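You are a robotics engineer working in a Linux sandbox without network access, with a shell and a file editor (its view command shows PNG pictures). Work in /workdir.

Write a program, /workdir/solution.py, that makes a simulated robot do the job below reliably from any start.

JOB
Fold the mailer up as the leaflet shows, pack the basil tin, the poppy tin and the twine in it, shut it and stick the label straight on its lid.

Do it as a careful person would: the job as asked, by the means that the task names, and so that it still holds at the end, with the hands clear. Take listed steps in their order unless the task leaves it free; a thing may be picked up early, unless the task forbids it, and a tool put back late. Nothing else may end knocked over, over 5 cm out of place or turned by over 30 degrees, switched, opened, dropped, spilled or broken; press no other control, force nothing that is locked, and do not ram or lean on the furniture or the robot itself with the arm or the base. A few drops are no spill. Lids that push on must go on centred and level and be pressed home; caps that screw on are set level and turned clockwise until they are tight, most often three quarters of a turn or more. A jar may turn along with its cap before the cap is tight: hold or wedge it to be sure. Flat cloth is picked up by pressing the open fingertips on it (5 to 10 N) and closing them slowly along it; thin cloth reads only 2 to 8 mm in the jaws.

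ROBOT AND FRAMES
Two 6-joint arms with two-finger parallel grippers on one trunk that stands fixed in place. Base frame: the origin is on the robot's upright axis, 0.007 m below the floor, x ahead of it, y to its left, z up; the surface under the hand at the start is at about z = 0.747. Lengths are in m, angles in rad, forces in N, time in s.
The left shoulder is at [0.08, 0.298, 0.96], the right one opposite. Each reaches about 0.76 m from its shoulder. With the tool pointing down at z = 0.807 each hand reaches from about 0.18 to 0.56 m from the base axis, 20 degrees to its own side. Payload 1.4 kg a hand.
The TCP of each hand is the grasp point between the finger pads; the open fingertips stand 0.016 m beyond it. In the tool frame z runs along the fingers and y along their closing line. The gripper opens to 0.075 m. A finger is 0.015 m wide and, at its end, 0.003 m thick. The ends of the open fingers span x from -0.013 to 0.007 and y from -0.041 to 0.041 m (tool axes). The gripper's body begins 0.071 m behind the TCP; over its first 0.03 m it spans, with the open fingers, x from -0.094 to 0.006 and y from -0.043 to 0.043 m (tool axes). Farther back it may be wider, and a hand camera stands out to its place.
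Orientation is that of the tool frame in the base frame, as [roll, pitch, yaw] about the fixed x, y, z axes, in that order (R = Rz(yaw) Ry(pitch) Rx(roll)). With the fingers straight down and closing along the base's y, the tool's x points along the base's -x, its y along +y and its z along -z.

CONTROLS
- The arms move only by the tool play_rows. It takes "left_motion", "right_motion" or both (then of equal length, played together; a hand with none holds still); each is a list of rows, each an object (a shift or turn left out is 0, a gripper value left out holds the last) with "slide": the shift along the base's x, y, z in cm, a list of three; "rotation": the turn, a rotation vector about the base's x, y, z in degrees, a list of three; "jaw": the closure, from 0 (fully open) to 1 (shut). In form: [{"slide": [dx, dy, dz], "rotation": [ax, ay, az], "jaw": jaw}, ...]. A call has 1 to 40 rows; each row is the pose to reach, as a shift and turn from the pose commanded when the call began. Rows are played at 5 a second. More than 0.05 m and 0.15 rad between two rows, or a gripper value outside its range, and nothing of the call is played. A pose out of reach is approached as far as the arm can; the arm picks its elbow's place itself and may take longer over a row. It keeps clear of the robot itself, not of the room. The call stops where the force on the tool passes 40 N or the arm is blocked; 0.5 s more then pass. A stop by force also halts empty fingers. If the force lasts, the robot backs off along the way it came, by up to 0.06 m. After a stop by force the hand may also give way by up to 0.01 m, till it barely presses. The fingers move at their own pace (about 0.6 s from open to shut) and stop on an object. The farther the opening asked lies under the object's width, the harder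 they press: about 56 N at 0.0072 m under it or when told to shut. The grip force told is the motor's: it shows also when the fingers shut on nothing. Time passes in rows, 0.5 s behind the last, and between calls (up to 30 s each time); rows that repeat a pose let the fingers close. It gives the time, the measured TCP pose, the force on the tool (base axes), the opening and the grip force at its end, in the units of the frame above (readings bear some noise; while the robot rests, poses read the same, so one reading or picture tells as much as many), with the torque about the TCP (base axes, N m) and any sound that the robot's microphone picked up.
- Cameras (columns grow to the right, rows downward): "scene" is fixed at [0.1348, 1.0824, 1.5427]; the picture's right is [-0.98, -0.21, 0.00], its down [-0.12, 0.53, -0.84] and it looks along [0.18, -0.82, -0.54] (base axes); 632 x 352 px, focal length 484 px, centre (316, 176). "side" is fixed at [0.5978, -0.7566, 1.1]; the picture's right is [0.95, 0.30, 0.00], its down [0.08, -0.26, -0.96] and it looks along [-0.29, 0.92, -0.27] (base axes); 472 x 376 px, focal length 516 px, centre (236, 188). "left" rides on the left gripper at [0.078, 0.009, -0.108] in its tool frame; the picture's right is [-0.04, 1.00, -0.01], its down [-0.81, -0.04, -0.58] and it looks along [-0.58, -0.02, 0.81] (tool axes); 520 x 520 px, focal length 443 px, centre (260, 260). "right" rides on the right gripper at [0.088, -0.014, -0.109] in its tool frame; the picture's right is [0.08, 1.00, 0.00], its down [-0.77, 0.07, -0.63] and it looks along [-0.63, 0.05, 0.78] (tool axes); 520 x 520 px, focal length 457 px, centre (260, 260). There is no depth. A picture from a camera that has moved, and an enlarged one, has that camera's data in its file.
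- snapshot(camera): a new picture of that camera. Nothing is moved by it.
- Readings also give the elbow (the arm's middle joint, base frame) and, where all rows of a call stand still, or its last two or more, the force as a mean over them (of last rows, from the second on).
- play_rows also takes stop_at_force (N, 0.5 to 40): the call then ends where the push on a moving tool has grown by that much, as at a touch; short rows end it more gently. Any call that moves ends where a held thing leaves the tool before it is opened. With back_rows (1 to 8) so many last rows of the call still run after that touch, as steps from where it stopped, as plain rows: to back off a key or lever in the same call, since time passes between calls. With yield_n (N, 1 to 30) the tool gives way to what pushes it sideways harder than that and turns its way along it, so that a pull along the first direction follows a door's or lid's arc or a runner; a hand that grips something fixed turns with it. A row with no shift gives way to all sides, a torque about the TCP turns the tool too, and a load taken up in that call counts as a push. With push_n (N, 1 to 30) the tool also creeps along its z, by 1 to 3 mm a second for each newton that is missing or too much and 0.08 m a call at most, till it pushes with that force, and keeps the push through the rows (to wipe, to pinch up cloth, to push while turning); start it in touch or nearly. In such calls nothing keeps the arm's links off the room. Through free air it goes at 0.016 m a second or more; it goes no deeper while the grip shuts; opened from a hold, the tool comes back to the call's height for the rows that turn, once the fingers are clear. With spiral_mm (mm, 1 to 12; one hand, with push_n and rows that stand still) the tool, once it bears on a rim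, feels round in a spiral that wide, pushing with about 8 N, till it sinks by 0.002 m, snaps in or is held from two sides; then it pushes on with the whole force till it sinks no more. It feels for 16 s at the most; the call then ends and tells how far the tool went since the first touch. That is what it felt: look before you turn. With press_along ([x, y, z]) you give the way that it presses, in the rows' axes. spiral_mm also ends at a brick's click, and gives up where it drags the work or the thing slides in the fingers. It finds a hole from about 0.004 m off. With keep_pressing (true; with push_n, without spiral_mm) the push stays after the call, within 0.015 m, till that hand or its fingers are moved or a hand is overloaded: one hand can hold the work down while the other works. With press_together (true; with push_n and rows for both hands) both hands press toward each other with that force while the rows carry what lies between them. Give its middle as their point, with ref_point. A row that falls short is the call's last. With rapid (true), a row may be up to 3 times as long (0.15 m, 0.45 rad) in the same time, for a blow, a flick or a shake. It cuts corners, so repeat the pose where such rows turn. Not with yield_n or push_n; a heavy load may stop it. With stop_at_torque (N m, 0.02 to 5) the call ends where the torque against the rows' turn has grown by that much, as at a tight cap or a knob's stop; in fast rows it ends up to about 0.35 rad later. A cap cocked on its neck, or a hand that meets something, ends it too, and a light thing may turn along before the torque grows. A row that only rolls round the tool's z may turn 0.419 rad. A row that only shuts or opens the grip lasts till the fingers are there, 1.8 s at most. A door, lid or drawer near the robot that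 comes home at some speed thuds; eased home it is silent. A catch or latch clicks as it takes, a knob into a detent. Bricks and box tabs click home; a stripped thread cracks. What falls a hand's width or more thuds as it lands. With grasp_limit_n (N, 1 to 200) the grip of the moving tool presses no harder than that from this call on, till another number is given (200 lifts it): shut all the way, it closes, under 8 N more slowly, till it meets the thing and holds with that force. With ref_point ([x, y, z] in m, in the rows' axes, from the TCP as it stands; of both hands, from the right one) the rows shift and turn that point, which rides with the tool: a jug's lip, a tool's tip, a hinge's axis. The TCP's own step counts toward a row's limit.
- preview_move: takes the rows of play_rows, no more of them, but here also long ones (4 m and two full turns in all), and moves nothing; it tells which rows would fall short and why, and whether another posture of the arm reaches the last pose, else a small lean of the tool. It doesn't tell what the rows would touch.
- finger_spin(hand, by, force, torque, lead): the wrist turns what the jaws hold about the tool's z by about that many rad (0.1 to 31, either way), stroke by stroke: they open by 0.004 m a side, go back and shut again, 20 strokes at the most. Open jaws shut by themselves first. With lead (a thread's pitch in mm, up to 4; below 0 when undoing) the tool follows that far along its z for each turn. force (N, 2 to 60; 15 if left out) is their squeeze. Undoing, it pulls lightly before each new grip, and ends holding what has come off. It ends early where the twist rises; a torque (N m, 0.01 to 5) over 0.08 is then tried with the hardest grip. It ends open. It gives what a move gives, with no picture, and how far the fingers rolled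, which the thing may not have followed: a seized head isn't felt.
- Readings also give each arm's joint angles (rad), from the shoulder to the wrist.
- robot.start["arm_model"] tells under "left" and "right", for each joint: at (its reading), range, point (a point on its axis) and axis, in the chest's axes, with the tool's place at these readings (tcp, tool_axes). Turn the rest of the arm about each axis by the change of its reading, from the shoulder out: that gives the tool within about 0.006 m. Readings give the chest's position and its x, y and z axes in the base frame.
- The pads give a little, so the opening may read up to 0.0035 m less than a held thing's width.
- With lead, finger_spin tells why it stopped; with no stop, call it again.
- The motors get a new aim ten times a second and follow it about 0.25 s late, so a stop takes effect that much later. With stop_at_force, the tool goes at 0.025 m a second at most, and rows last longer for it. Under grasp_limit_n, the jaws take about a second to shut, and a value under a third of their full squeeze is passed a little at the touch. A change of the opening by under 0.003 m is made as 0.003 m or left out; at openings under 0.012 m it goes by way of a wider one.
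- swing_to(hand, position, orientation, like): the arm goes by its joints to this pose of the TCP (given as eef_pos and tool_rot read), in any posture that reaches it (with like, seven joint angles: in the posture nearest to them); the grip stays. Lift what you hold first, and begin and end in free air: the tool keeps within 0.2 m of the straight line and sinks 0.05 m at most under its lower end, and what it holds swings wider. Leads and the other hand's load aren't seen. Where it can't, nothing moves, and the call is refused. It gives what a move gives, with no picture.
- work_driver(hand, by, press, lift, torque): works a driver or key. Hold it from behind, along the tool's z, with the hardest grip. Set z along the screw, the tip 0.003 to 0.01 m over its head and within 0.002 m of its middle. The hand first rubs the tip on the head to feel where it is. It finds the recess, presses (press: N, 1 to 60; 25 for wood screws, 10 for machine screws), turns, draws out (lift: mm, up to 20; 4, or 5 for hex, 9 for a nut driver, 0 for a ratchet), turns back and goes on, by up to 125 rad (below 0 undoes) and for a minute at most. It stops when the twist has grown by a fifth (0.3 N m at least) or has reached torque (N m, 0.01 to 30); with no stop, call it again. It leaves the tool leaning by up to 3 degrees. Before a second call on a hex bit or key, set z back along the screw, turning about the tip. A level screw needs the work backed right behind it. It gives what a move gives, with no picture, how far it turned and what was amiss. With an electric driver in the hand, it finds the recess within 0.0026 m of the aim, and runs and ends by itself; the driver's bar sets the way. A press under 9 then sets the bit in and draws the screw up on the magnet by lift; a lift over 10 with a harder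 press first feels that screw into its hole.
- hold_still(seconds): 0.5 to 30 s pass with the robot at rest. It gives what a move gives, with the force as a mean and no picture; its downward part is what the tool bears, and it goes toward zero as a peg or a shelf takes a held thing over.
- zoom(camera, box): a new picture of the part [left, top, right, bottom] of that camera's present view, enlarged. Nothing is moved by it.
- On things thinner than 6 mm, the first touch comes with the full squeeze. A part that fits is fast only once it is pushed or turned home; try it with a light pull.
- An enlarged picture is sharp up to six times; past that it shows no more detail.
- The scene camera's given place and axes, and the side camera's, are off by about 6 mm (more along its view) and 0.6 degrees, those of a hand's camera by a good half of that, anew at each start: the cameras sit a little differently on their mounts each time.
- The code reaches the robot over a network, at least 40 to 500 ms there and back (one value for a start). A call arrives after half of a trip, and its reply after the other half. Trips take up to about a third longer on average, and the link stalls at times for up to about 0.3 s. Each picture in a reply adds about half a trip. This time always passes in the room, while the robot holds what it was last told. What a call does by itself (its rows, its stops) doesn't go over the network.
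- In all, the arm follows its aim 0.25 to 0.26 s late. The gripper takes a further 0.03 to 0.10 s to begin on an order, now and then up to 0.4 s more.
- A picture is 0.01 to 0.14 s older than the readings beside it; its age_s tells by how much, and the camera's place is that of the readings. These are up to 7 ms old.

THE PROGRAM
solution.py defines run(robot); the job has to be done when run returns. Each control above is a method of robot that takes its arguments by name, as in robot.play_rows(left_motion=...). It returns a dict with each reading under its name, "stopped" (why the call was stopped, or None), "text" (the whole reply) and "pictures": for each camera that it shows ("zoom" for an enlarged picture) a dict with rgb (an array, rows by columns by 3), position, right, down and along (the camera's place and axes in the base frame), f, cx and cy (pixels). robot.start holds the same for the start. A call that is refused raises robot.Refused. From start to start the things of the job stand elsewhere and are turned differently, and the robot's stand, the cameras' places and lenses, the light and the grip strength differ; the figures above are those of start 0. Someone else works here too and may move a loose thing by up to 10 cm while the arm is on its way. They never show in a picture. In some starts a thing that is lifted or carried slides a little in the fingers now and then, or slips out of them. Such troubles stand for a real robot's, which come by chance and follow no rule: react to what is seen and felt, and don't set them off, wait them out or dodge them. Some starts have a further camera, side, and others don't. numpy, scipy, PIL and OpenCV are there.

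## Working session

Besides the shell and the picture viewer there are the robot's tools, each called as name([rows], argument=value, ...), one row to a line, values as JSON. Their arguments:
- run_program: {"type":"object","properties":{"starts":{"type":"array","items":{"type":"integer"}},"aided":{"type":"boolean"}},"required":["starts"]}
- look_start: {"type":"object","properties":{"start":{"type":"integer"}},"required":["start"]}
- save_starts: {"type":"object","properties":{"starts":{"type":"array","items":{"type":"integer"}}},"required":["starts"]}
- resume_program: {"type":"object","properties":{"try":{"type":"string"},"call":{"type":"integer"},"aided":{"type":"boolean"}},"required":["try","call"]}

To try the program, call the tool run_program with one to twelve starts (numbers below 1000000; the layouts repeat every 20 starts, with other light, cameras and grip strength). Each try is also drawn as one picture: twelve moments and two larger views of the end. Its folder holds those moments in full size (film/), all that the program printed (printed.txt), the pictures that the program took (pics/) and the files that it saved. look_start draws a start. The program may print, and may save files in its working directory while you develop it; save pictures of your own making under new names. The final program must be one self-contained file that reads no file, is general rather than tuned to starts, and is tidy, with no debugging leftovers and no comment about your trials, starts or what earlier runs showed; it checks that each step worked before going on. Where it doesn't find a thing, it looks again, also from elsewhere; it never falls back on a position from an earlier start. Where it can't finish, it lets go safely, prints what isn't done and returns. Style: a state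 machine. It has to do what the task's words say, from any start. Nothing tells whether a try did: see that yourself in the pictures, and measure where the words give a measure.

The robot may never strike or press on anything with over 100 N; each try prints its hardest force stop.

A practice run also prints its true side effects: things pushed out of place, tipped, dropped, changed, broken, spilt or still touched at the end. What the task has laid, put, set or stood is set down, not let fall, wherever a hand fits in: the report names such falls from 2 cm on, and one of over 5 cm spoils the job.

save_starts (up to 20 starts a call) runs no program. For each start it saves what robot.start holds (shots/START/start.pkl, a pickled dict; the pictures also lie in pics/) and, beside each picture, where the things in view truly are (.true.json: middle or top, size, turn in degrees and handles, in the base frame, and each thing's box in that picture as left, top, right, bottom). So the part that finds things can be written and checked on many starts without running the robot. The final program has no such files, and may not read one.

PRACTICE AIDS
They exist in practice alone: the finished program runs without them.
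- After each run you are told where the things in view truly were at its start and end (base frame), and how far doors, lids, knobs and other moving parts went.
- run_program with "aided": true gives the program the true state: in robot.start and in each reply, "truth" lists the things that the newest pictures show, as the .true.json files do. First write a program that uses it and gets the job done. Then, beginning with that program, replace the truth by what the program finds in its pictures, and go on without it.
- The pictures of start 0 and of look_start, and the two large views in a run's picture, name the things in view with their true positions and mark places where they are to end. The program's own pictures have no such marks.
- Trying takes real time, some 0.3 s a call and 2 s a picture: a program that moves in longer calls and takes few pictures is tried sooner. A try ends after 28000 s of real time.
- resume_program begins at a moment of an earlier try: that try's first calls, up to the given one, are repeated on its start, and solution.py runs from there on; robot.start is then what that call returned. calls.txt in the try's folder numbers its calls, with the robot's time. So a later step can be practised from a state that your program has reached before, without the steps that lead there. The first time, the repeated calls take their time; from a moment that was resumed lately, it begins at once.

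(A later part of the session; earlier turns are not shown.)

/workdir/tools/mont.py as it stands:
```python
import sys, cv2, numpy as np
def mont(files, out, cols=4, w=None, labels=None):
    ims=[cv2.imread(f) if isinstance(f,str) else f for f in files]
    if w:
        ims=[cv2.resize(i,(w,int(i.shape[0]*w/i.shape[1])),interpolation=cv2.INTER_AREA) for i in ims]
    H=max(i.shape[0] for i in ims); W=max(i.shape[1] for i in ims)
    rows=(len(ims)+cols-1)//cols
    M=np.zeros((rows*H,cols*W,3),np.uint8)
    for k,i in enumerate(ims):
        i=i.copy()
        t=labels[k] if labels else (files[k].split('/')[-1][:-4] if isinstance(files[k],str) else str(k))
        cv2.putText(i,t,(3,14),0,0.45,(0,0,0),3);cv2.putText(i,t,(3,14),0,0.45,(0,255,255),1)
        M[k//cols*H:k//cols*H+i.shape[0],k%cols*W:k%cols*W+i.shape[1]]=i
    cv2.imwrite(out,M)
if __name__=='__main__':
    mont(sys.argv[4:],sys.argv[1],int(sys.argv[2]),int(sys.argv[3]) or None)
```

View /workdir/v/a.png

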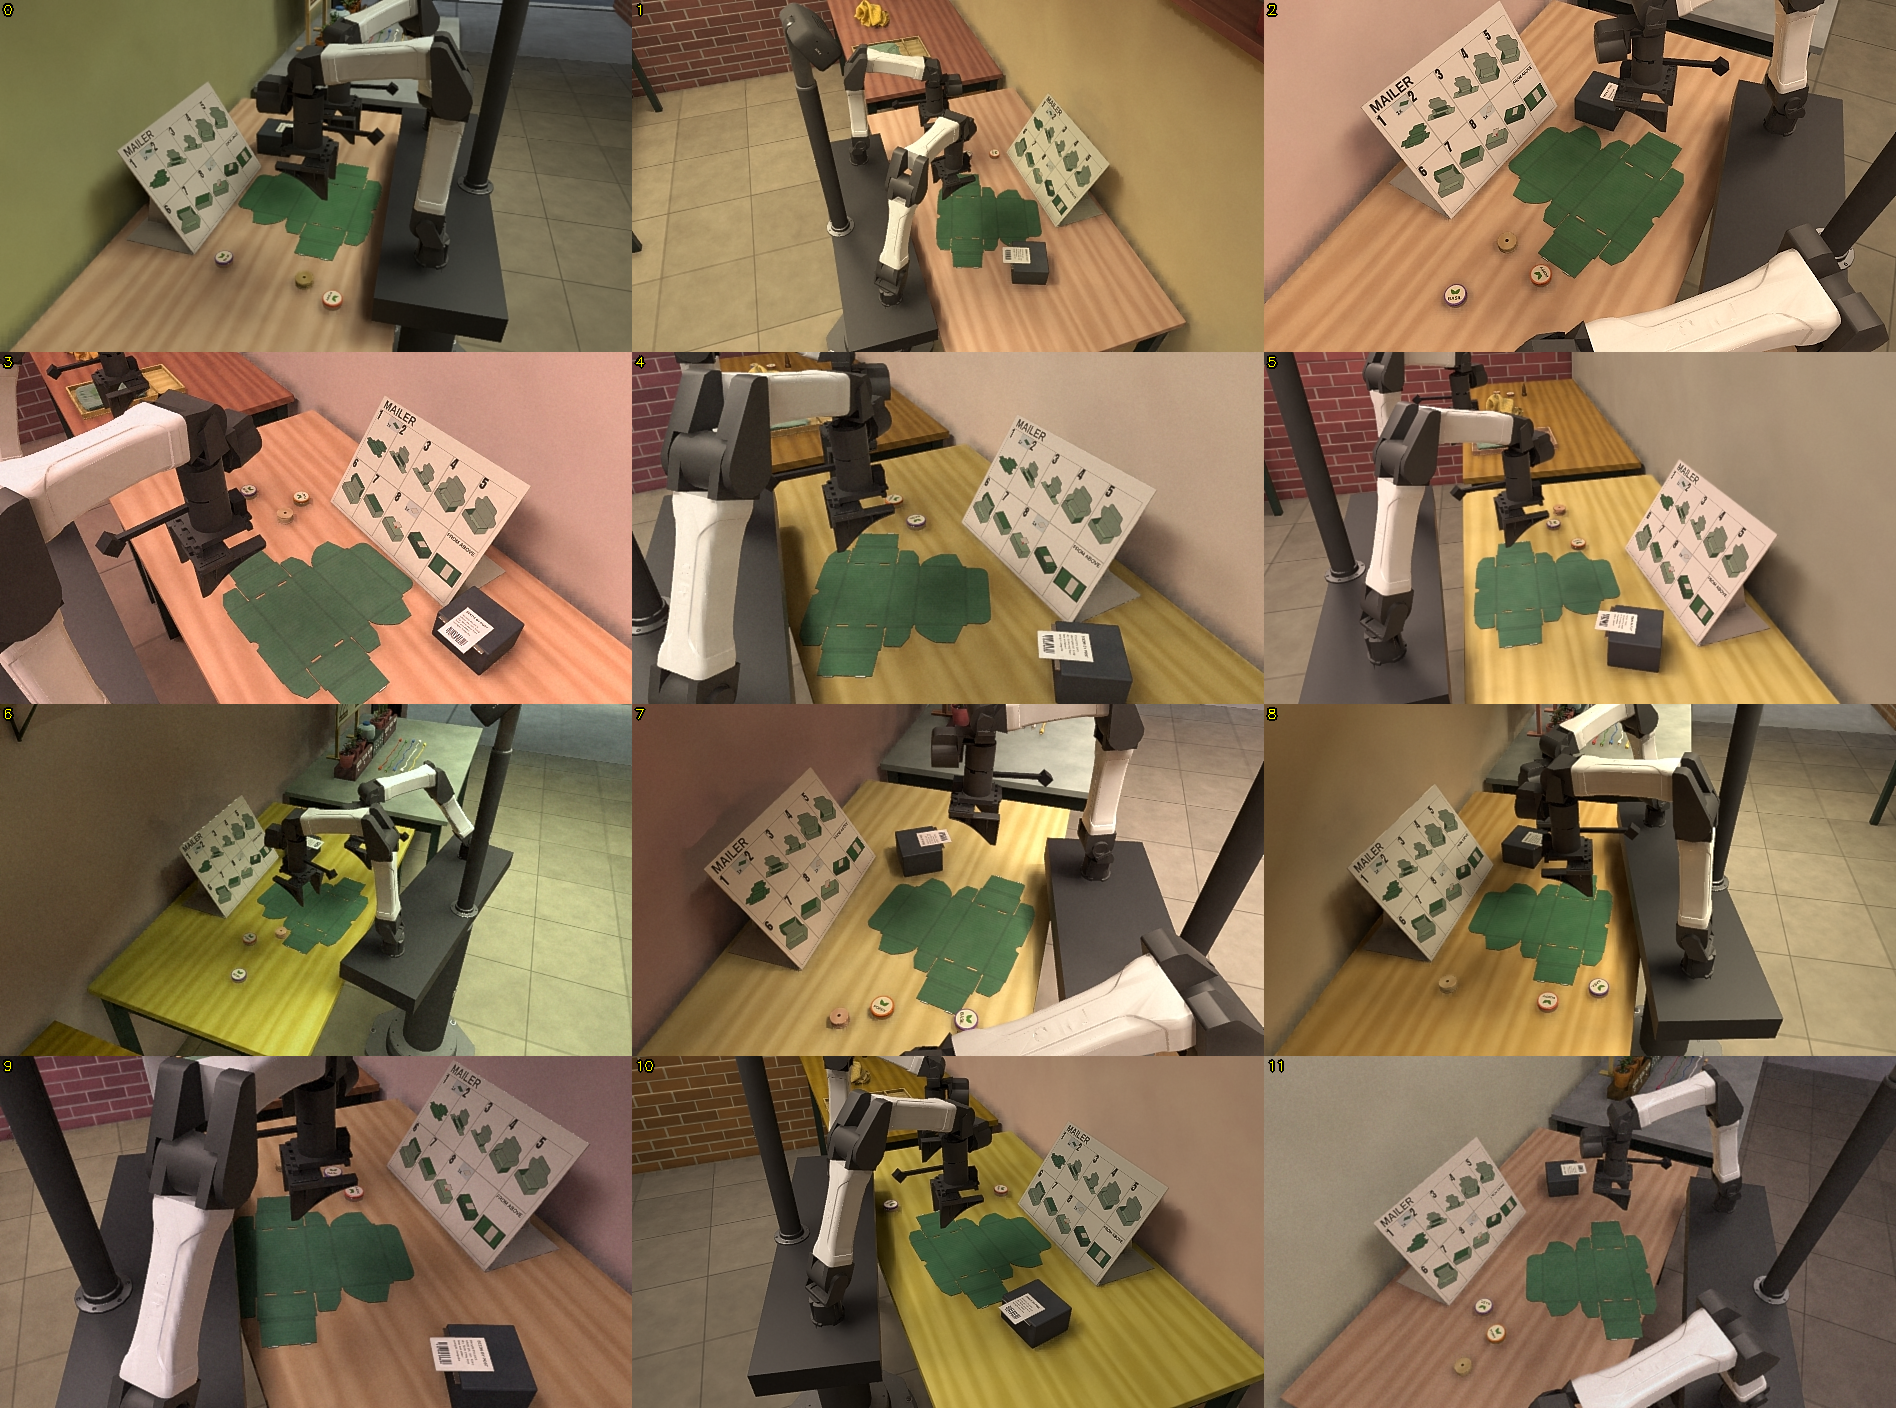

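```bash
cd /workdir && cat > solution.py <<'EOF'
import numpy as np, cv2, json
def run(robot):
    print([m for m in dir(robot) if not m.startswith('_')])
    for box in ([330,40,535,260],[355,50,455,130],[420,80,530,190],[330,110,420,200],[390,150,480,250],[425,225,530,330],[215,185,420,352],[90,130,280,260]):
        r=robot.zoom(camera='scene',box=box)
        print(r['text'], {k:(v.shape if k=='rgb' else v) for k,v in r['pictures']['zoom'].items()})
        if 'truth' in r: print(json.dumps(r['truth']))
EOF
```

```text
(no output)
```

run_program(starts=[3], aided=true)

```text
start 3: the program ran to its end; ended at 2 s after 8 calls; force stops 0; side effects: none; picture: runs/003_start3/film.png
truly, at the start (base frame, m): mailer middle [0.465, -0.16, 0.736], turned -87.0 degrees; basil tin middle [0.578, 0.253, 0.744], turned -86.0 degrees; mailer inside top [0.469, -0.16, 0.737], turned -87.0 degrees; poppy tin middle [0.679, 0.151, 0.744], turned 71.0 degrees; twine middle [0.607, 0.117, 0.745], turned -59.0 degrees; label middle [0.678, -0.401, 0.809], turned -87.0 degrees; mailer front wall middle [0.384, -0.165, 0.736], turned to -0.0 degrees (shut 90.0, open 0.0); mailer right front ear middle [0.393, -0.288, 0.736], turned to -0.0 degrees (shut 90.0, open 0.0); mailer left front ear middle [0.378, -0.042, 0.736], turned to -0.0 degrees (shut 90.0, open 0.0); mailer right outer wall middle [0.473, -0.291, 0.736], turned to -0.0 degrees (shut 90.0, open 0.0); mailer left outer wall middle [0.458, -0.03, 0.736], turned to -0.0 degrees (shut 90.0, open 0.0); mailer right wall top middle [0.475, -0.322, 0.736], turned to 0.0 degrees (shut 90.0, open 0.0); mailer left wall top middle [0.456, 0.001, 0.736], turned to 0.0 degrees (shut 90.0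, open 0.0); mailer right inner wall middle [0.477, -0.352, 0.736], turned to 0.0 degrees (shut 90.0, open 0.0); mailer back wall middle [0.547, -0.155, 0.736], turned to -0.0 degrees (shut 90.0, open 0.0); mailer left inner wall middle [0.454, 0.032, 0.736], turned to 0.0 degrees (shut 90.0, open 0.0)
truly, at the end (base frame, m): mailer middle [0.465, -0.16, 0.736], turned -87.0 degrees; basil tin middle [0.578, 0.253, 0.744], turned -86.0 degrees; mailer inside top [0.469, -0.16, 0.737], turned -87.0 degrees; poppy tin middle [0.679, 0.151, 0.744], turned 71.0 degrees; twine middle [0.607, 0.117, 0.745], turned -59.0 degrees; label middle [0.678, -0.401, 0.809], turned -87.0 degrees; mailer front wall middle [0.384, -0.165, 0.736], turned to -0.0 degrees (shut 90.0, open 0.0); mailer right front ear middle [0.393, -0.288, 0.736], turned to -0.0 degrees (shut 90.0, open 0.0); mailer left front ear middle [0.378, -0.042, 0.736], turned to -0.0 degrees (shut 90.0, open 0.0); mailer right outer wall middle [0.473, -0.291, 0.736], turned to -0.0 degrees (shut 90.0, open 0.0); mailer left outer wall middle [0.458, -0.03, 0.736], turned to -0.0 degrees (shut 90.0, open 0.0); mailer right wall top middle [0.475, -0.322, 0.736], turned to 0.0 degrees (shut 90.0, open 0.0); mailer left wall top middle [0.456, 0.001, 0.736], turned to 0.0 degrees (shut 90.0, open 0.0); mailer right inner wall middle [0.477, -0.352, 0.736], turned to 0.0 degrees (shut 90.0, open 0.0); mailer back wall middle [0.547, -0.155, 0.736], turned to -0.0 degrees (shut 90.0, open 0.0); mailer left inner wall middle [0.454, 0.032, 0.736], turned to 0.0 degrees (shut 90.0, open 0.0)
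truly, parts that move: mailer front wall turns from 90 (shut) to 0 (open) degrees: -0 at the start, -0 to -0 on the way, -0 at the end; mailer right front ear turns from 90 (shut) to 0 (open) degrees: -0 at the start, -0 to -0 on the way, -0 at the end; mailer left front ear turns from 90 (shut) to 0 (open) degrees: -0 at the start, -0 to -0 on the way, -0 at the end; mailer right outer wall turns from 90 (shut) to 0 (open) degrees: -0 at the start, -0 to -0 on the way, -0 at the end; mailer left outer wall turns from 90 (shut) to 0 (open) degrees: -0 at the start, -0 to -0 on the way, -0 at the end; mailer right wall top turns from 90 (shut) to 0 (open) degrees: 0 at the start, 0 to 0 on the way, 0 at the end; mailer left wall top turns from 90 (shut) to 0 (open) degrees: 0 at the start, 0 to 0 on the way, 0 at the end; mailer right inner wall turns from 90 (shut) to 0 (open) degrees: 0 at the start, 0 to 0 on the way, 0 at the end
e": "mailer inside", "top": [0.469, -0.16, 0.737], "size": [0.162, 0.081], "yaw": -87.0}, {"name": "poppy tin", "centre": [0.679, 0.151, 0.744], "size": [0.044, 0.044, 0.019], "yaw": 71.0, "tilt": 0, "foot_top_z": [0.734, 0.753]}, {"name": "twine", "centre": [0.607, 0.117, 0.745], "size": [0.042, 0.042, 0.021], "yaw": -59.0, "tilt": 0, "foot_top_z": [0.734, 0.755]}, {"name": "label", "centre": [0.678, -0.401, 0.809], "size": [0.06, 0.085, 0.0], "yaw": -87.0, "tilt": 0, "foot_top_z": [0.809, 0.81]}, {"name": "mailer front wall", "centre": [0.384, -0.165, 0.736], "moves": "turns", "axis": [-0.06, 1.0, 0.0], "pivot": [0.412, -0.164, 0.736], "now": -0.0, "shut_open": [90.0, 0.0]}, {"name": "mailer right front ear", "centre": [0.393, -0.288, 0.736], "handles": [[0.398, -0.307, 0.736]], "moves": "turns", "axis": [-1.0, -0.06, 0.0], "pivot": [0.389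, -0.265, 0.736], "now": -0.0, "shut_open": [90.0, 0.0]}, {"name": "mailer left front ear", "centre": [0.378, -0.042, 0.736], "handles": [[0.381, -0.023, 0.736]], "moves": "turns", "axis": [1.0, 0.06, 0.0], "pivot": [0.377, -0.066, 0.736], "now": -0.0, "shut_open": [90.0, 0.0]}, {"name": "mailer right outer wall", "centre": [0.473, -0.291, 0.736], "moves": "turns", "axis": [-1.0, -0.06, 0.0], "pivot": [0.472, -0.263, 0.736], "now": -0.0, "shut_open": [90.0, 0.0]}, {"name": "mailer left outer wall", "centre": [0.458, -0.03, 0.736], "moves": "turns", "axis": [1.0, 0.06, 0.0], "pivot": [0.459, -0.057, 0.736], "now": -0.0, "shut_open": [90.0, 0.0]}, {"name": "mailer right wall top", "centre": [0.475, -0.322, 0.736], "moves": "turns", "axis": [-1.0, -0.06, 0.0], "pivot": [0.475, -0.318, 0.736], "now": 0.0, "shut_open": [90.0, 0.0]}, {"name": "mailer left wall top", "centre": [0.456, 0.001, 0.736], "moves": "turns", "axis": [1.0, 0.06, 0.0], "pivot": [0.456, -0.002, 0.736], "now": 0.0, "shut_open": [90.0, 0.0]}, {"name": "mailer right inner wall", "centre": [0.477, -0.352, 0.736], "handles": [[0.478, -0.371, 0.736]], "moves": "turns", "axis": [-1.0, -0.06, 0.0], "pivot": [0.475, -0.325, 0.736], "now": 0.0, "shut_open": [90.0, 0.0]}, {"name": "mailer back wall", "centre": [0.547, -0.155, 0.736], "moves": "turns", "axis": [0.06, -1.0, 0.0], "pivot": [0.519, -0.157, 0.736], "now": -0.0, "shut_open": [90.0, 0.0]}, {"name": "mailer left inner wall", "centre": [0.454, 0.032, 0.736], "handles": [[0.453, 0.051, 0.736]], "moves": "turns", "axis": [1.0, 0.06, 0.0], "pivot": [0.455, 0.005, 0.736], "now": 0.0, "shut_open": [90.0, 0.0]}]
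```

```bash
cd /workdir && ls -R runs/003_start3; head -c 1500 runs/003_start3/printed.txt; cat runs/003_start3/calls.txt; python3 tools/mont.py v/a.png 3 600 $(ls runs/003_start3/pics/*zoom*.png | head -6)
```

```text
runs/003_start3:
calls.txt
film
film.png
pics
printed.txt
solution.py

runs/003_start3/film:
00_0s.png
01_0s.png
02_0s.png
03_0s.png
04_0s.png
05_0s.png
06_2s.png
07_2s.png
08_2s.png
09_2s.png
10_2s.png
11_2s.png

runs/003_start3/pics:
000_left.json
000_left.png
000_right.json
000_right.png
000_scene.json
000_scene.png
000_side.json
000_side.png
001_zoom.json
001_zoom.png
002_zoom.json
002_zoom.png
003_zoom.json
003_zoom.png
004_zoom.json
004_zoom.png
005_zoom.json
005_zoom.png
006_zoom.json
006_zoom.png
007_zoom.json
007_zoom.png
008_zoom.json
008_zoom.png
['Refused', 'start']
1.60 times; it has an f, cx and cy of its own {'position': array([ 0.1577, -0.6562,  1.5337]), 'right': array([ 0.8231, -0.5679,  0.    ]), 'down': array([-0.3858, -0.5592, -0.7338]), 'along': array([ 0.4167,  0.6039, -0.6794]), 'f': 751.7, 'cx': 129.6, 'cy': 217.6, 'age_s': 0.103, 'rgb': (352, 632, 3)}
[{"name": "mailer", "centre": [0.465, -0.16, 0.736], "size": [0.206, 0.108, 0.003], "yaw": -87.0, "tilt": 0, "foot_top_z": [0.734, 0.737]}, {"name": "basil tin", "centre": [0.578, 0.253, 0.744], "size": [0.044, 0.044, 0.019], "yaw": -86.0, "tilt": 0, "foot_top_z": [0.734, 0.753]}, {"name": "mailer inside", "top": [0.469, -0.16, 0.737], "size": [0.162, 0.081], "yaw": -87.0}, {"name": "poppy tin", "centre": [0.679, 0.151, 0.744], "size": [0.044, 0.044, 0.019], "yaw": 71.0, "tilt": 0, "foot_top_z": [0.734, 0.753]}, {"name": "twine", "centre": [0.607, 0.117, 0.745], "size": [0.042, 0.042, 0.021], "yaw": -59.0, "tilt": 0, "foot_top_z": [0.734, 0.755]}, {"name": "label", "centre": [0.678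, -0.401, 0.809], "size": [0.06, 0.085, 0.0], "yaw": -87.0, "tilt": 0, "foot_top_z": [0.809, 0.81]}, {"name": "mailer front wall", "centre": [0.384, -0.165, 0.736], "moves": "turns", "axis": [-0.06, 1.0, 0.0], "pivot": [0.412, -0.164, 0.736], "now": -0.0, "shut_open": [90.0, 0.0]}, {"name": "mailer right front ear", "centre": [0.393, -0.288, 0.736], "handles": [[0.398, -0.307, 0.736]], "moves": "turns", "axis": [-1.0, -0.06, 0.0], "pivot": [0.389, -0.265, 0.736], "now": -0.0, "sh1 0.1 s zoom
2 0.4 s zoom
3 0.7 s zoom
4 1.0 s zoom
5 1.3 s zoom
6 1.7 s zoom
7 2.0 s zoom
8 2.3 s zoom
```

View /workdir/v/a.png

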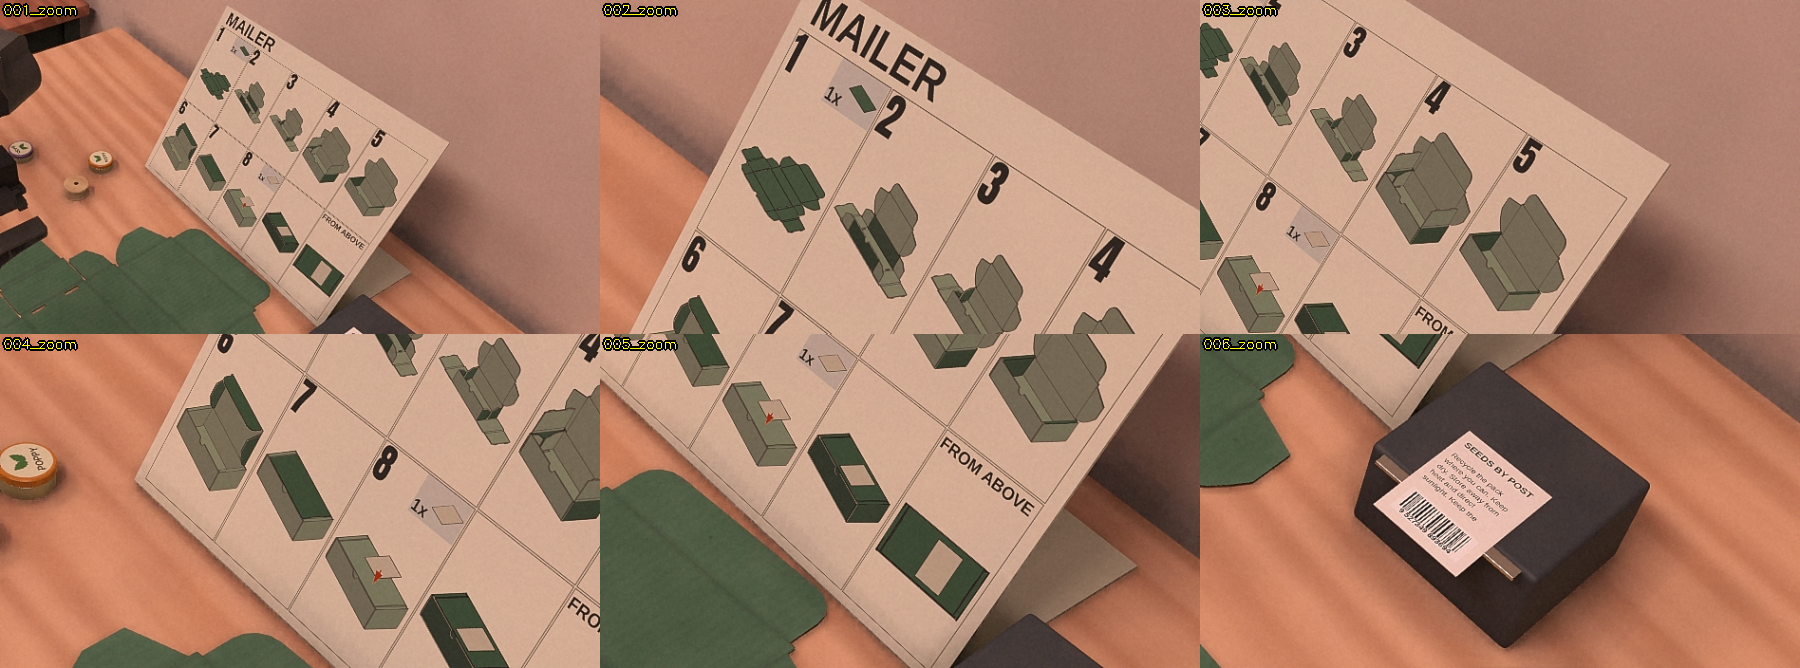

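```bash
cd /workdir && cat > solution.py <<'EOF'
import numpy as np, cv2, json, pickle
def run(robot):
    out=[]
    boxes=[[x,y,x+112,y+62] for y in range(45,260,54) for x in (325,425)]
    boxes+=[[x,y,x+112,y+62] for y in range(185,300,53) for x in (215,312)]
    for box in boxes:
        r=robot.zoom(camera='scene',box=box)
        out.append(r['pictures']['zoom'])
    pickle.dump(out,open('z.pkl','wb'))
EOF
python3 - <<'EOF'
import json,glob,numpy as np
P={}
for i in range(20):
    T={}
    for f in glob.glob(f'/workdir/shots/{i}/pics/*.true.json'):
        for t in json.load(open(f))['things']: T[t['name']]=t
    c=np.array(T['mailer']['centre']); a=np.radians(T['mailer']['yaw']+90)
    R=np.array([[np.cos(a),np.sin(a),0],[-np.sin(a),np.cos(a),0],[0,0,1]])
    for n,t in T.items():
        if 'pivot' in t:
            P.setdefault(n,[]).append(np.r_[R@(t['centre']-c),R@(t['pivot']-c),R@(np.array(t.get('handles',[c])[0])-c),t['shut_open'][0]/1000,t['now']/1000])
        elif n not in('mailer','basil tin','poppy tin','twine','label','mailer inside'): print(i,t, T['label'])
for n in sorted(P): print(n,len(P[n]),np.round(np.mean(P[n],0)*1000,1))
EOF
```

```text
2 {'name': 'label feeder', 'centre': [0.475, -0.334, 0.787], 'size': [0.12, 0.118, 0.075], 'yaw': -97.0, 'tilt': 0, 'foot_top_z': [0.749, 0.824]} {'name': 'label', 'centre': [0.435, -0.329, 0.824], 'size': [0.06, 0.085, 0.0], 'yaw': -97.0, 'tilt': 0, 'foot_top_z': [0.824, 0.825]}
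mailer back wall 12 [81.7  0.1  0.  54.  -0.1  0.   0.   0.   0.  90.   0. ]
mailer front wall 19 [-81.3  -0.1   0.  -54.   -0.2   0.    0.    0.    0.   90.    0. ]
mailer left back ear 6 [ 80.2 123.4   0.   82.3  99.8   0.   76.3 141.8   0.   90.    0. ]
mailer left front ear 15 [-80.2 123.2   0.  -82.4  99.7   0.  -76.3 141.7   0.   90.    0. ]
mailer left inner wall 12 [ -0.  192.1   0.   -0.  165.1   0.   -0.  211.3   0.   90.    0. ]
mailer left outer wall 16 [ -0.  130.8   0.    0.  103.1   0.    0.    0.    0.   90.    0. ]
mailer left wall top 12 [ 1.000e-01  1.617e+02  0.000e+00 -1.000e-01  1.582e+02  0.000e+00
  0.000e+00  0.000e+00  0.000e+00  9.000e+01  0.000e+00]
mailer lid 7 [161.5  -0.2   0.  108.8  -0.3   0.    0.    0.    0.   90.    0. ]
mailer right back ear 15 [  79.9 -123.7    0.    82.  -100.2    0.    75.9 -142.     0.    90.
    0. ]
mailer right front ear 20 [ -80.3 -123.7    0.   -82.4 -100.1    0.   -76.3 -142.     0.    90.
    0. ]
mailer right inner wall 18 [-0.000e+00 -1.923e+02  0.000e+00 -1.000e-01 -1.652e+02  0.000e+00
 -0.000e+00 -2.115e+02  0.000e+00  9.000e+01  0.000e+00]
mailer right lid wing 8 [ 162.2 -112.2    0.   159.9  -92.3    0.   173.4 -130.2    0.    90.
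    0. ]
mailer right outer wall 20 [-1.000e-01 -1.311e+02  0.000e+00 -1.000e-01 -1.035e+02  0.000e+00
  0.000e+00  0.000e+00  0.000e+00  9.000e+01  0.000e+00]
mailer right wall top 19 [-1.000e-01 -1.621e+02  0.000e+00 -1.000e-01 -1.584e+02  0.000e+00
  0.000e+00  0.000e+00  0.000e+00  9.000e+01  0.000e+00]
```

run_program(starts=[3], aided=true)

```text
start 3: the program crashed; ended at 4 s after 13 calls; force stops 0; side effects: none; picture: runs/004_start3/film.png
truly, at the start (base frame, m): mailer middle [0.465, -0.16, 0.736], turned -87.0 degrees; basil tin middle [0.578, 0.253, 0.744], turned -86.0 degrees; mailer inside top [0.469, -0.16, 0.737], turned -87.0 degrees; poppy tin middle [0.679, 0.151, 0.744], turned 71.0 degrees; twine middle [0.607, 0.117, 0.745], turned -59.0 degrees; label middle [0.678, -0.401, 0.809], turned -87.0 degrees; mailer front wall middle [0.384, -0.165, 0.736], turned to -0.0 degrees (shut 90.0, open 0.0); mailer right front ear middle [0.393, -0.288, 0.736], turned to -0.0 degrees (shut 90.0, open 0.0); mailer left front ear middle [0.378, -0.042, 0.736], turned to -0.0 degrees (shut 90.0, open 0.0); mailer right outer wall middle [0.473, -0.291, 0.736], turned to -0.0 degrees (shut 90.0, open 0.0); mailer left outer wall middle [0.458, -0.03, 0.736], turned to -0.0 degrees (shut 90.0, open 0.0); mailer right wall top middle [0.475, -0.322, 0.736], turned to 0.0 degrees (shut 90.0, open 0.0); mailer left wall top middle [0.456, 0.001, 0.736], turned to 0.0 degrees (shut 90.0, open 0.0); mailer right inner wall middle [0.477, -0.352, 0.736], turned to 0.0 degrees (shut 90.0, open 0.0); mailer back wall middle [0.547, -0.155, 0.736], turned to -0.0 degrees (shut 90.0, open 0.0); mailer left inner wall middle [0.454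, 0.032, 0.736], turned to 0.0 degrees (shut 90.0, open 0.0)
truly, at the end (base frame, m): mailer middle [0.465, -0.16, 0.736], turned -87.0 degrees; basil tin middle [0.578, 0.253, 0.744], turned -86.0 degrees; mailer inside top [0.469, -0.16, 0.737], turned -87.0 degrees; poppy tin middle [0.679, 0.151, 0.744], turned 71.0 degrees; twine middle [0.607, 0.117, 0.745], turned -59.0 degrees; label middle [0.678, -0.401, 0.809], turned -87.0 degrees; mailer front wall middle [0.384, -0.165, 0.736], turned to -0.0 degrees (shut 90.0, open 0.0); mailer right front ear middle [0.393, -0.288, 0.736], turned to -0.0 degrees (shut 90.0, open 0.0); mailer left front ear middle [0.378, -0.042, 0.736], turned to -0.0 degrees (shut 90.0, open 0.0); mailer right outer wall middle [0.473, -0.291, 0.736], turned to -0.0 degrees (shut 90.0, open 0.0); mailer left outer wall middle [0.458, -0.03, 0.736], turned to -0.0 degrees (shut 90.0, open 0.0); mailer right wall top middle [0.475, -0.322, 0.736], turned to 0.0 degrees (shut 90.0, open 0.0); mailer left wall top middle [0.456, 0.001, 0.736], turned to 0.0 degrees (shut 90.0, open 0.0); mailer right inner wall middle [0.477, -0.352, 0.736], turned to 0.0 degrees (shut 90.0, open 0.0); mailer back wall middle [0.547, -0.155, 0.736], turned to -0.0 degrees (shut 90.0, open 0.0); mailer left inner wall middle [0.454, 0.032, 0.736], turned to 0.0 degrees (shut 90.0, open 0.0)
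truly, parts that move: mailer front wall turns from 90 (shut) to 0 (open) degrees: -0 at the start, -0 to -0 on the way, -0 at the end; mailer right front ear turns from 90 (shut) to 0 (open) degrees: -0 at the start, -0 to -0 on the way, -0 at the end; mailer left front ear turns from 90 (shut) to 0 (open) degrees: -0 at the start, -0 to -0 on the way, -0 at the end; mailer right outer wall turns from 90 (shut) to 0 (open) degrees: -0 at the start, -0 to -0 on the way, -0 at the end; mailer left outer wall turns from 90 (shut) to 0 (open) degrees: -0 at the start, -0 to -0 on the way, -0 at the end; mailer right wall top turns from 90 (shut) to 0 (open) degrees: 0 at the start, 0 to 0 on the way, 0 at the end; mailer left wall top turns from 90 (shut) to 0 (open) degrees: 0 at the start, 0 to 0 on the way, 0 at the end; mailer right inner wall turns from 90 (shut) to 0 (open) degrees: 0 at the start, 0 to 0 on the way, 0 at the end
Traceback (most recent call last):
  File "solution.py", line 7, in run
    r=robot.zoom(camera='scene',box=box)
Refused: 353 is not a number from 0 to 352
```

```bash
cd /workdir && cat > tools/util.py <<'EOF'
import numpy as np, cv2, json, glob
def loadpic(f):
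    p=json.load(open(f[:-4]+'.json'))
    for k in ('position','right','down','along'): p[k]=np.array(p[k])
    p['rgb']=cv2.imread(f)[:,:,::-1].copy()
    return p
def proj(p,X):
    d=np.asarray(X)-p['position']; z=d@p['along']
    return np.stack([p['cx']+p['f']*(d@p['right'])/z,p['cy']+p['f']*(d@p['down'])/z],-1)
def ray(p,u,v):
    d=p['along']+p['right']*(u-p['cx'])/p['f']+p['down']*(v-p['cy'])/p['f']
    return d
def warp(p,X):
    uv=(proj(p,X)-0.5).astype(np.float32)
    im=cv2.remap(p['rgb'],uv[...,0],uv[...,1],cv2.INTER_CUBIC)
    h,w=p['rgb'].shape[:2]
    ok=(uv[...,0]>1)&(uv[...,0]<w-2)&(uv[...,1]>1)&(uv[...,1]<h-2)
    return im,ok
EOF
python3 - <<'EOF'
import sys; sys.path.insert(0,'tools')
from util import *
d='runs/004_start3/pics/'
s=loadpic(d+'000_scene.png')
Z=[loadpic(f) for f in sorted(glob.glob('runs/003_start3/pics/*zoom.png'))[:1]+['runs/003_start3/pics/007_zoom.png']+sorted(glob.glob(d+'*zoom.png'))]
src=np.float32([[384,44],[530,132],[440,256],[331,151]])
W,H=1900,1300
Hm=cv2.getPerspectiveTransform(np.float32([[0,0],[W,0],[W,H],[0,H]]),src)
g=np.stack(np.meshgrid(np.arange(W),np.arange(H)),-1).astype(np.float32)
uv=cv2.perspectiveTransform(g,Hm)
X=s['position']+s['along']+s['right']*(uv[...,:1]-s['cx'])/s['f']+s['down']*(uv[...,1:]-s['cy'])/s['f']
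out=np.zeros((H,W,3),np.uint8)
for p in [s]+Z:
    im,ok=warp(p,X); out[ok]=im[ok]
cv2.imwrite('v/a.png',out[:,:,::-1])
a=np.radians(3); c=np.array([0.465,-0.16,0.737])
ex=np.array([np.cos(a),np.sin(a),0]); ey=np.array([-np.sin(a),np.cos(a),0])
yy,xx=np.meshgrid(np.arange(250,-250,-0.4),np.arange(300,-140,-0.4))
X=c+xx[...,None]*ex/1000+yy[...,None]*ey/1000
out=np.zeros(X.shape,np.uint8)
for p in [s]+Z:
    im,ok=warp(p,X); out[ok]=im[ok]
cv2.imwrite('v/b.png',out[:,:,::-1])
EOF
```

```text
(no output)
```

View /workdir/v/a.png

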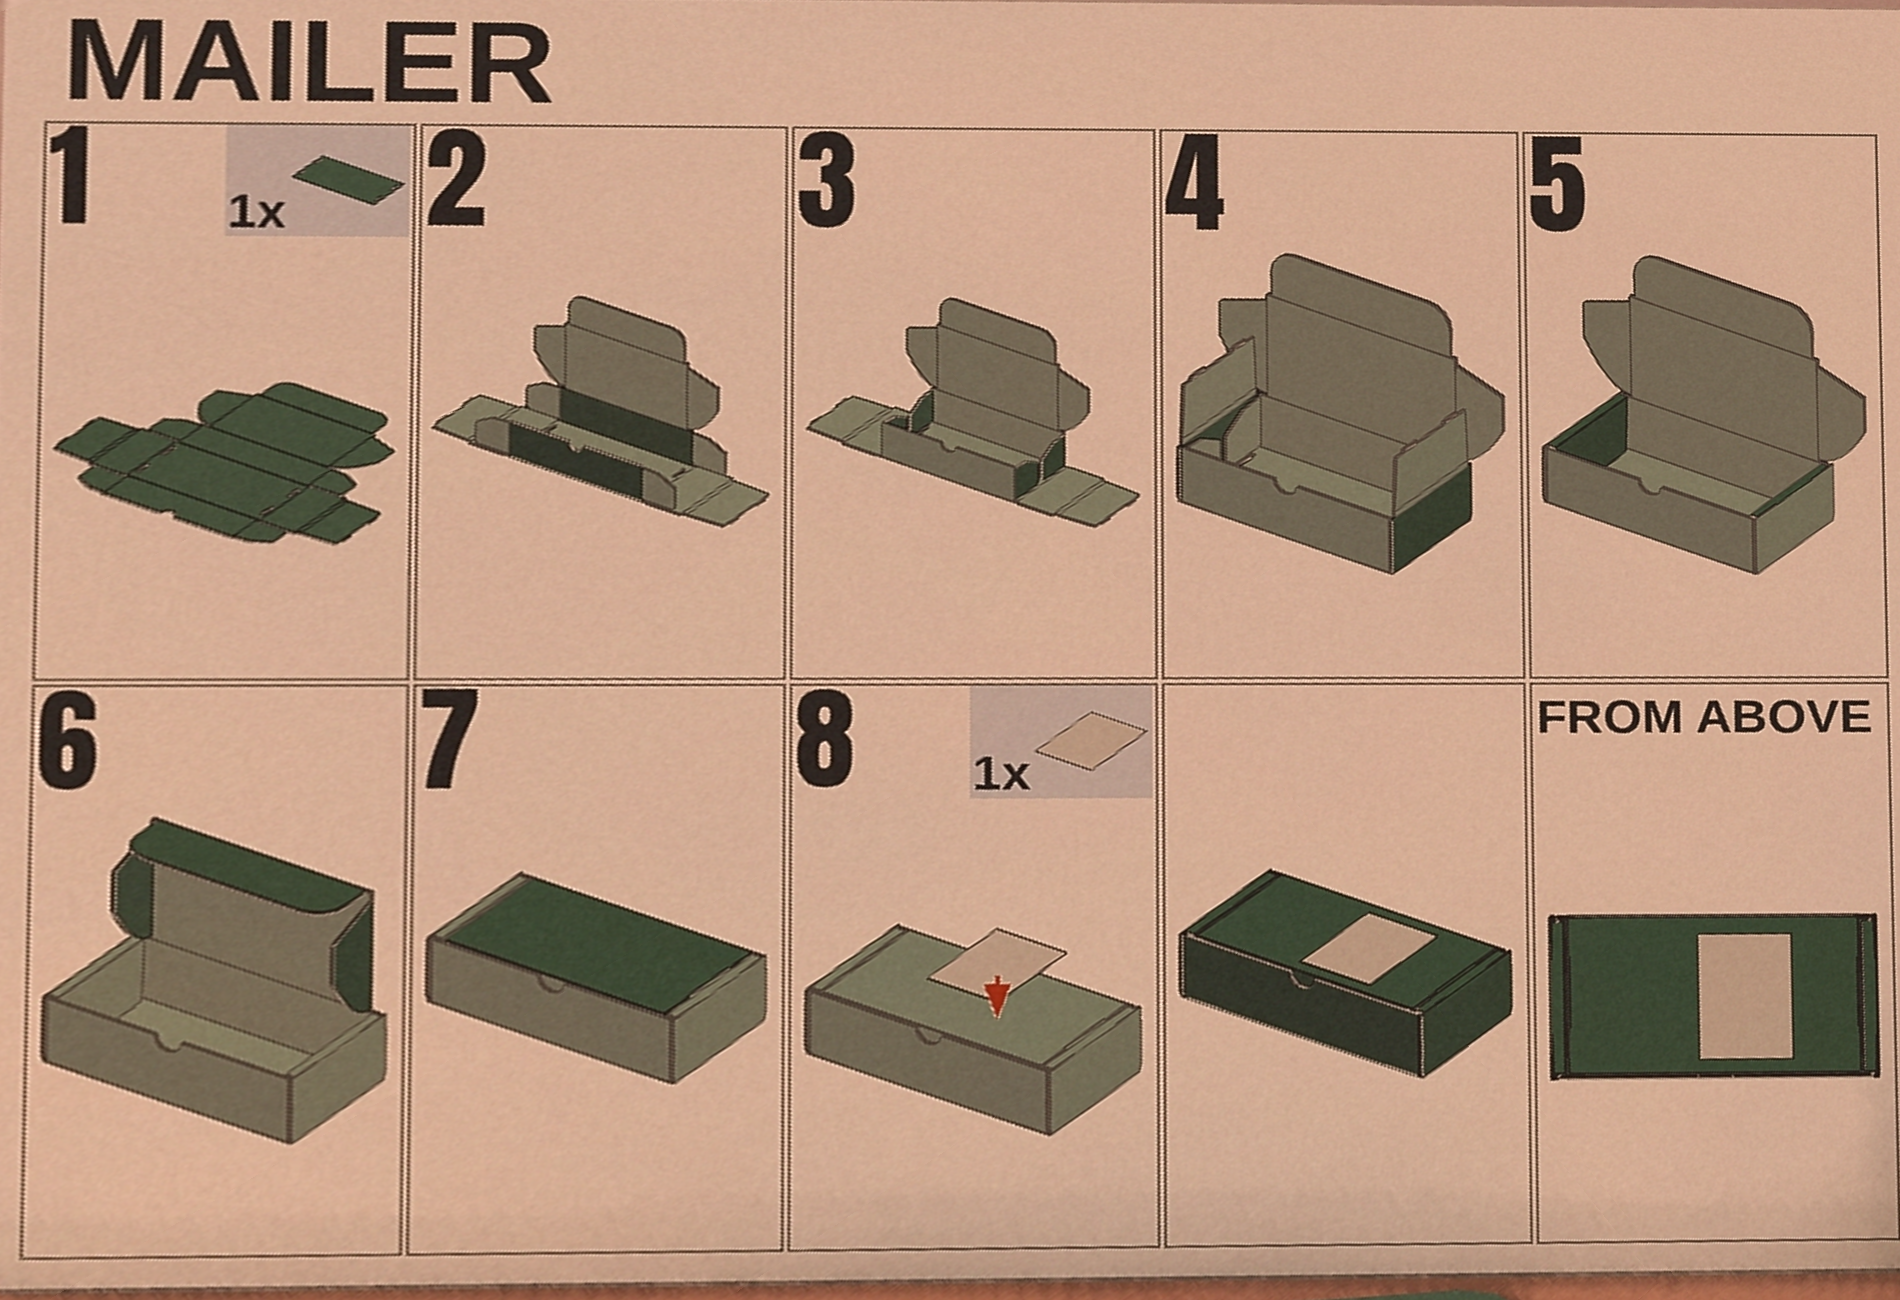

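View /workdir/v/b.png

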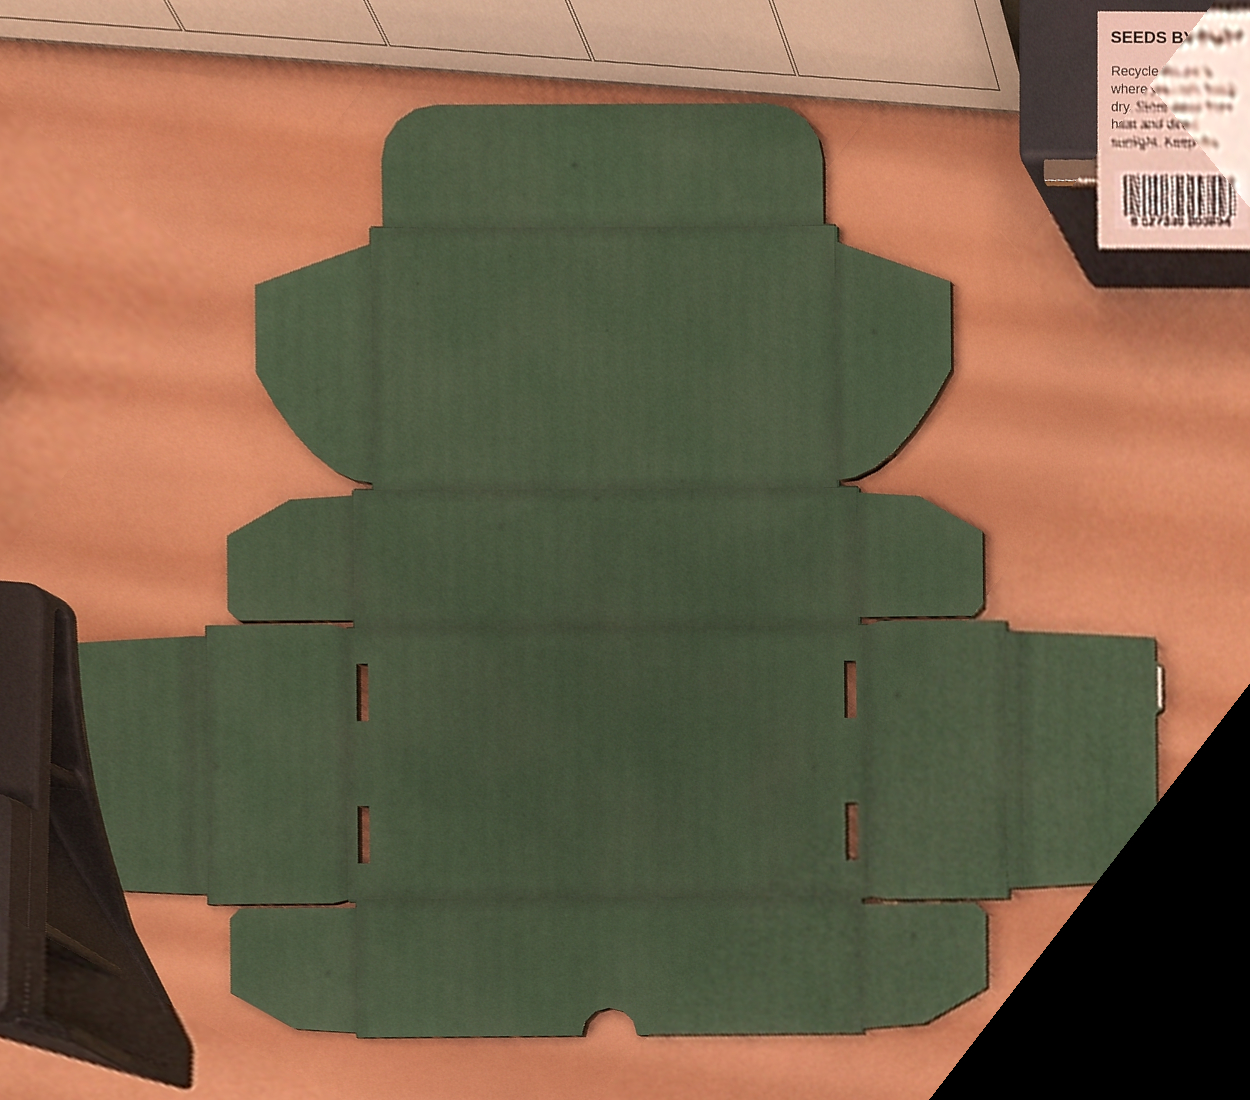

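```bash
cd /workdir && cp v/a.png v/leaflet.png && cp v/b.png v/blank.png && python3 -c "
import pkgutil,sys
print(sys.version, [m.name for m in pkgutil.iter_modules() if 'site-packages' in str(m.module_finder) or 'dist-packages' in str(m.module_finder)])"; which gcc g++ cc; ls shots/*/pics/000_side.png; cat > solution.py <<'EOF'
import numpy as np, cv2, json, pickle, time
from scipy.spatial.transform import Rotation as Rot
def proj(p,X):
    d=np.asarray(X)-p['position']; z=d@p['along']
    return np.stack([p['cx']+p['f']*(d@p['right'])/z,p['cy']+p['f']*(d@p['down'])/z],-1)
def run(robot):
    S=robot.start
    def zoom(cam,X,w):
        p=S['pictures'][cam]; u,v=proj(p,X); H,W=p['rgb'].shape[:2]
        h=w*p['f']/((X-p['position'])@p['along'])/2
        t=time.time()
        r=robot.zoom(camera=cam,box=[int(max(0,u-h)),int(max(0,v-h)),int(min(W,u+h)),int(min(H,v+h))])
        print('zoom',time.time()-t)
    def mv(sl,ro=(0,0,0),n=10,jaw=None,**k):
        rows=[dict(slide=[s*(i+1)/n for s in sl],rotation=[s*(i+1)/n for s in ro]) for i in range(n)]
        if jaw is not None:
            for r in rows: r['jaw']=jaw
        t=time.time()
        r=robot.play_rows(right_motion=rows,**k)
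        print('mv',n,round(time.time()-t,2),r['time'],r['right_eef_pos'],r['right_tool_rot'],r['right_ft_force'],list(r['pictures']),r['stopped'])
        return r
    print(S['right_eef_pos'],S['right_tool_rot'])
    r=mv((10,-20,-5),n=20)
    print(r['text'],list(r))
    P=np.array(r['right_eef_pos'])+[0.02,0,0.06]
    for a in (17,45,45):
        r=mv((0,0,0),(0,0,a),n=10)
        zoom('side',P,0.22)
    r=mv((0,0,0),n=3,jaw=1)
    zoom('side',P,0.22)
    zoom('side',np.array(r['right_eef_pos']),0.08)
    robot.snapshot(camera='right')
    r=mv((0,0,0),(0,0,-90),n=20)
    zoom('side',np.array(r['right_eef_pos']),0.08)
    zoom('side',P,0.5)
    r=mv((0,0,0),(0,0,-90),n=40)
    zoom('side',P,0.22)
    print(robot.preview_move(right_motion=[dict(slide=[40,0,0])])['text'])
EOF
```

```text
3.13.15 (main, Aug  5 2026, 12:25:43) [GCC 15.3.0] ['OpenGL', 'PIL', 'absl', 'etils', 'fsspec', 'glfw', 'importlib_resources', 'mujoco', 'numpy', 'scipy', 'typing_extensions', 'zipp']
shots/0/pics/000_side.png
shots/1/pics/000_side.png
shots/10/pics/000_side.png
shots/11/pics/000_side.png
shots/12/pics/000_side.png
shots/13/pics/000_side.png
shots/14/pics/000_side.png
shots/15/pics/000_side.png
shots/16/pics/000_side.png
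shots/17/pics/000_side.png
shots/18/pics/000_side.png
shots/19/pics/000_side.png
shots/2/pics/000_side.png
shots/3/pics/000_side.png
shots/4/pics/000_side.png
shots/5/pics/000_side.png
shots/6/pics/000_side.png
shots/7/pics/000_side.png
shots/8/pics/000_side.png
shots/9/pics/000_side.png
which: no gcc in (/usr/local/sbin:/usr/local/bin:/usr/sbin:/usr/bin:/sbin:/bin)
which: no g++ in (/usr/local/sbin:/usr/local/bin:/usr/sbin:/usr/bin:/sbin:/bin)
which: no cc in (/usr/local/sbin:/usr/local/bin:/usr/sbin:/usr/bin:/sbin:/bin)
```

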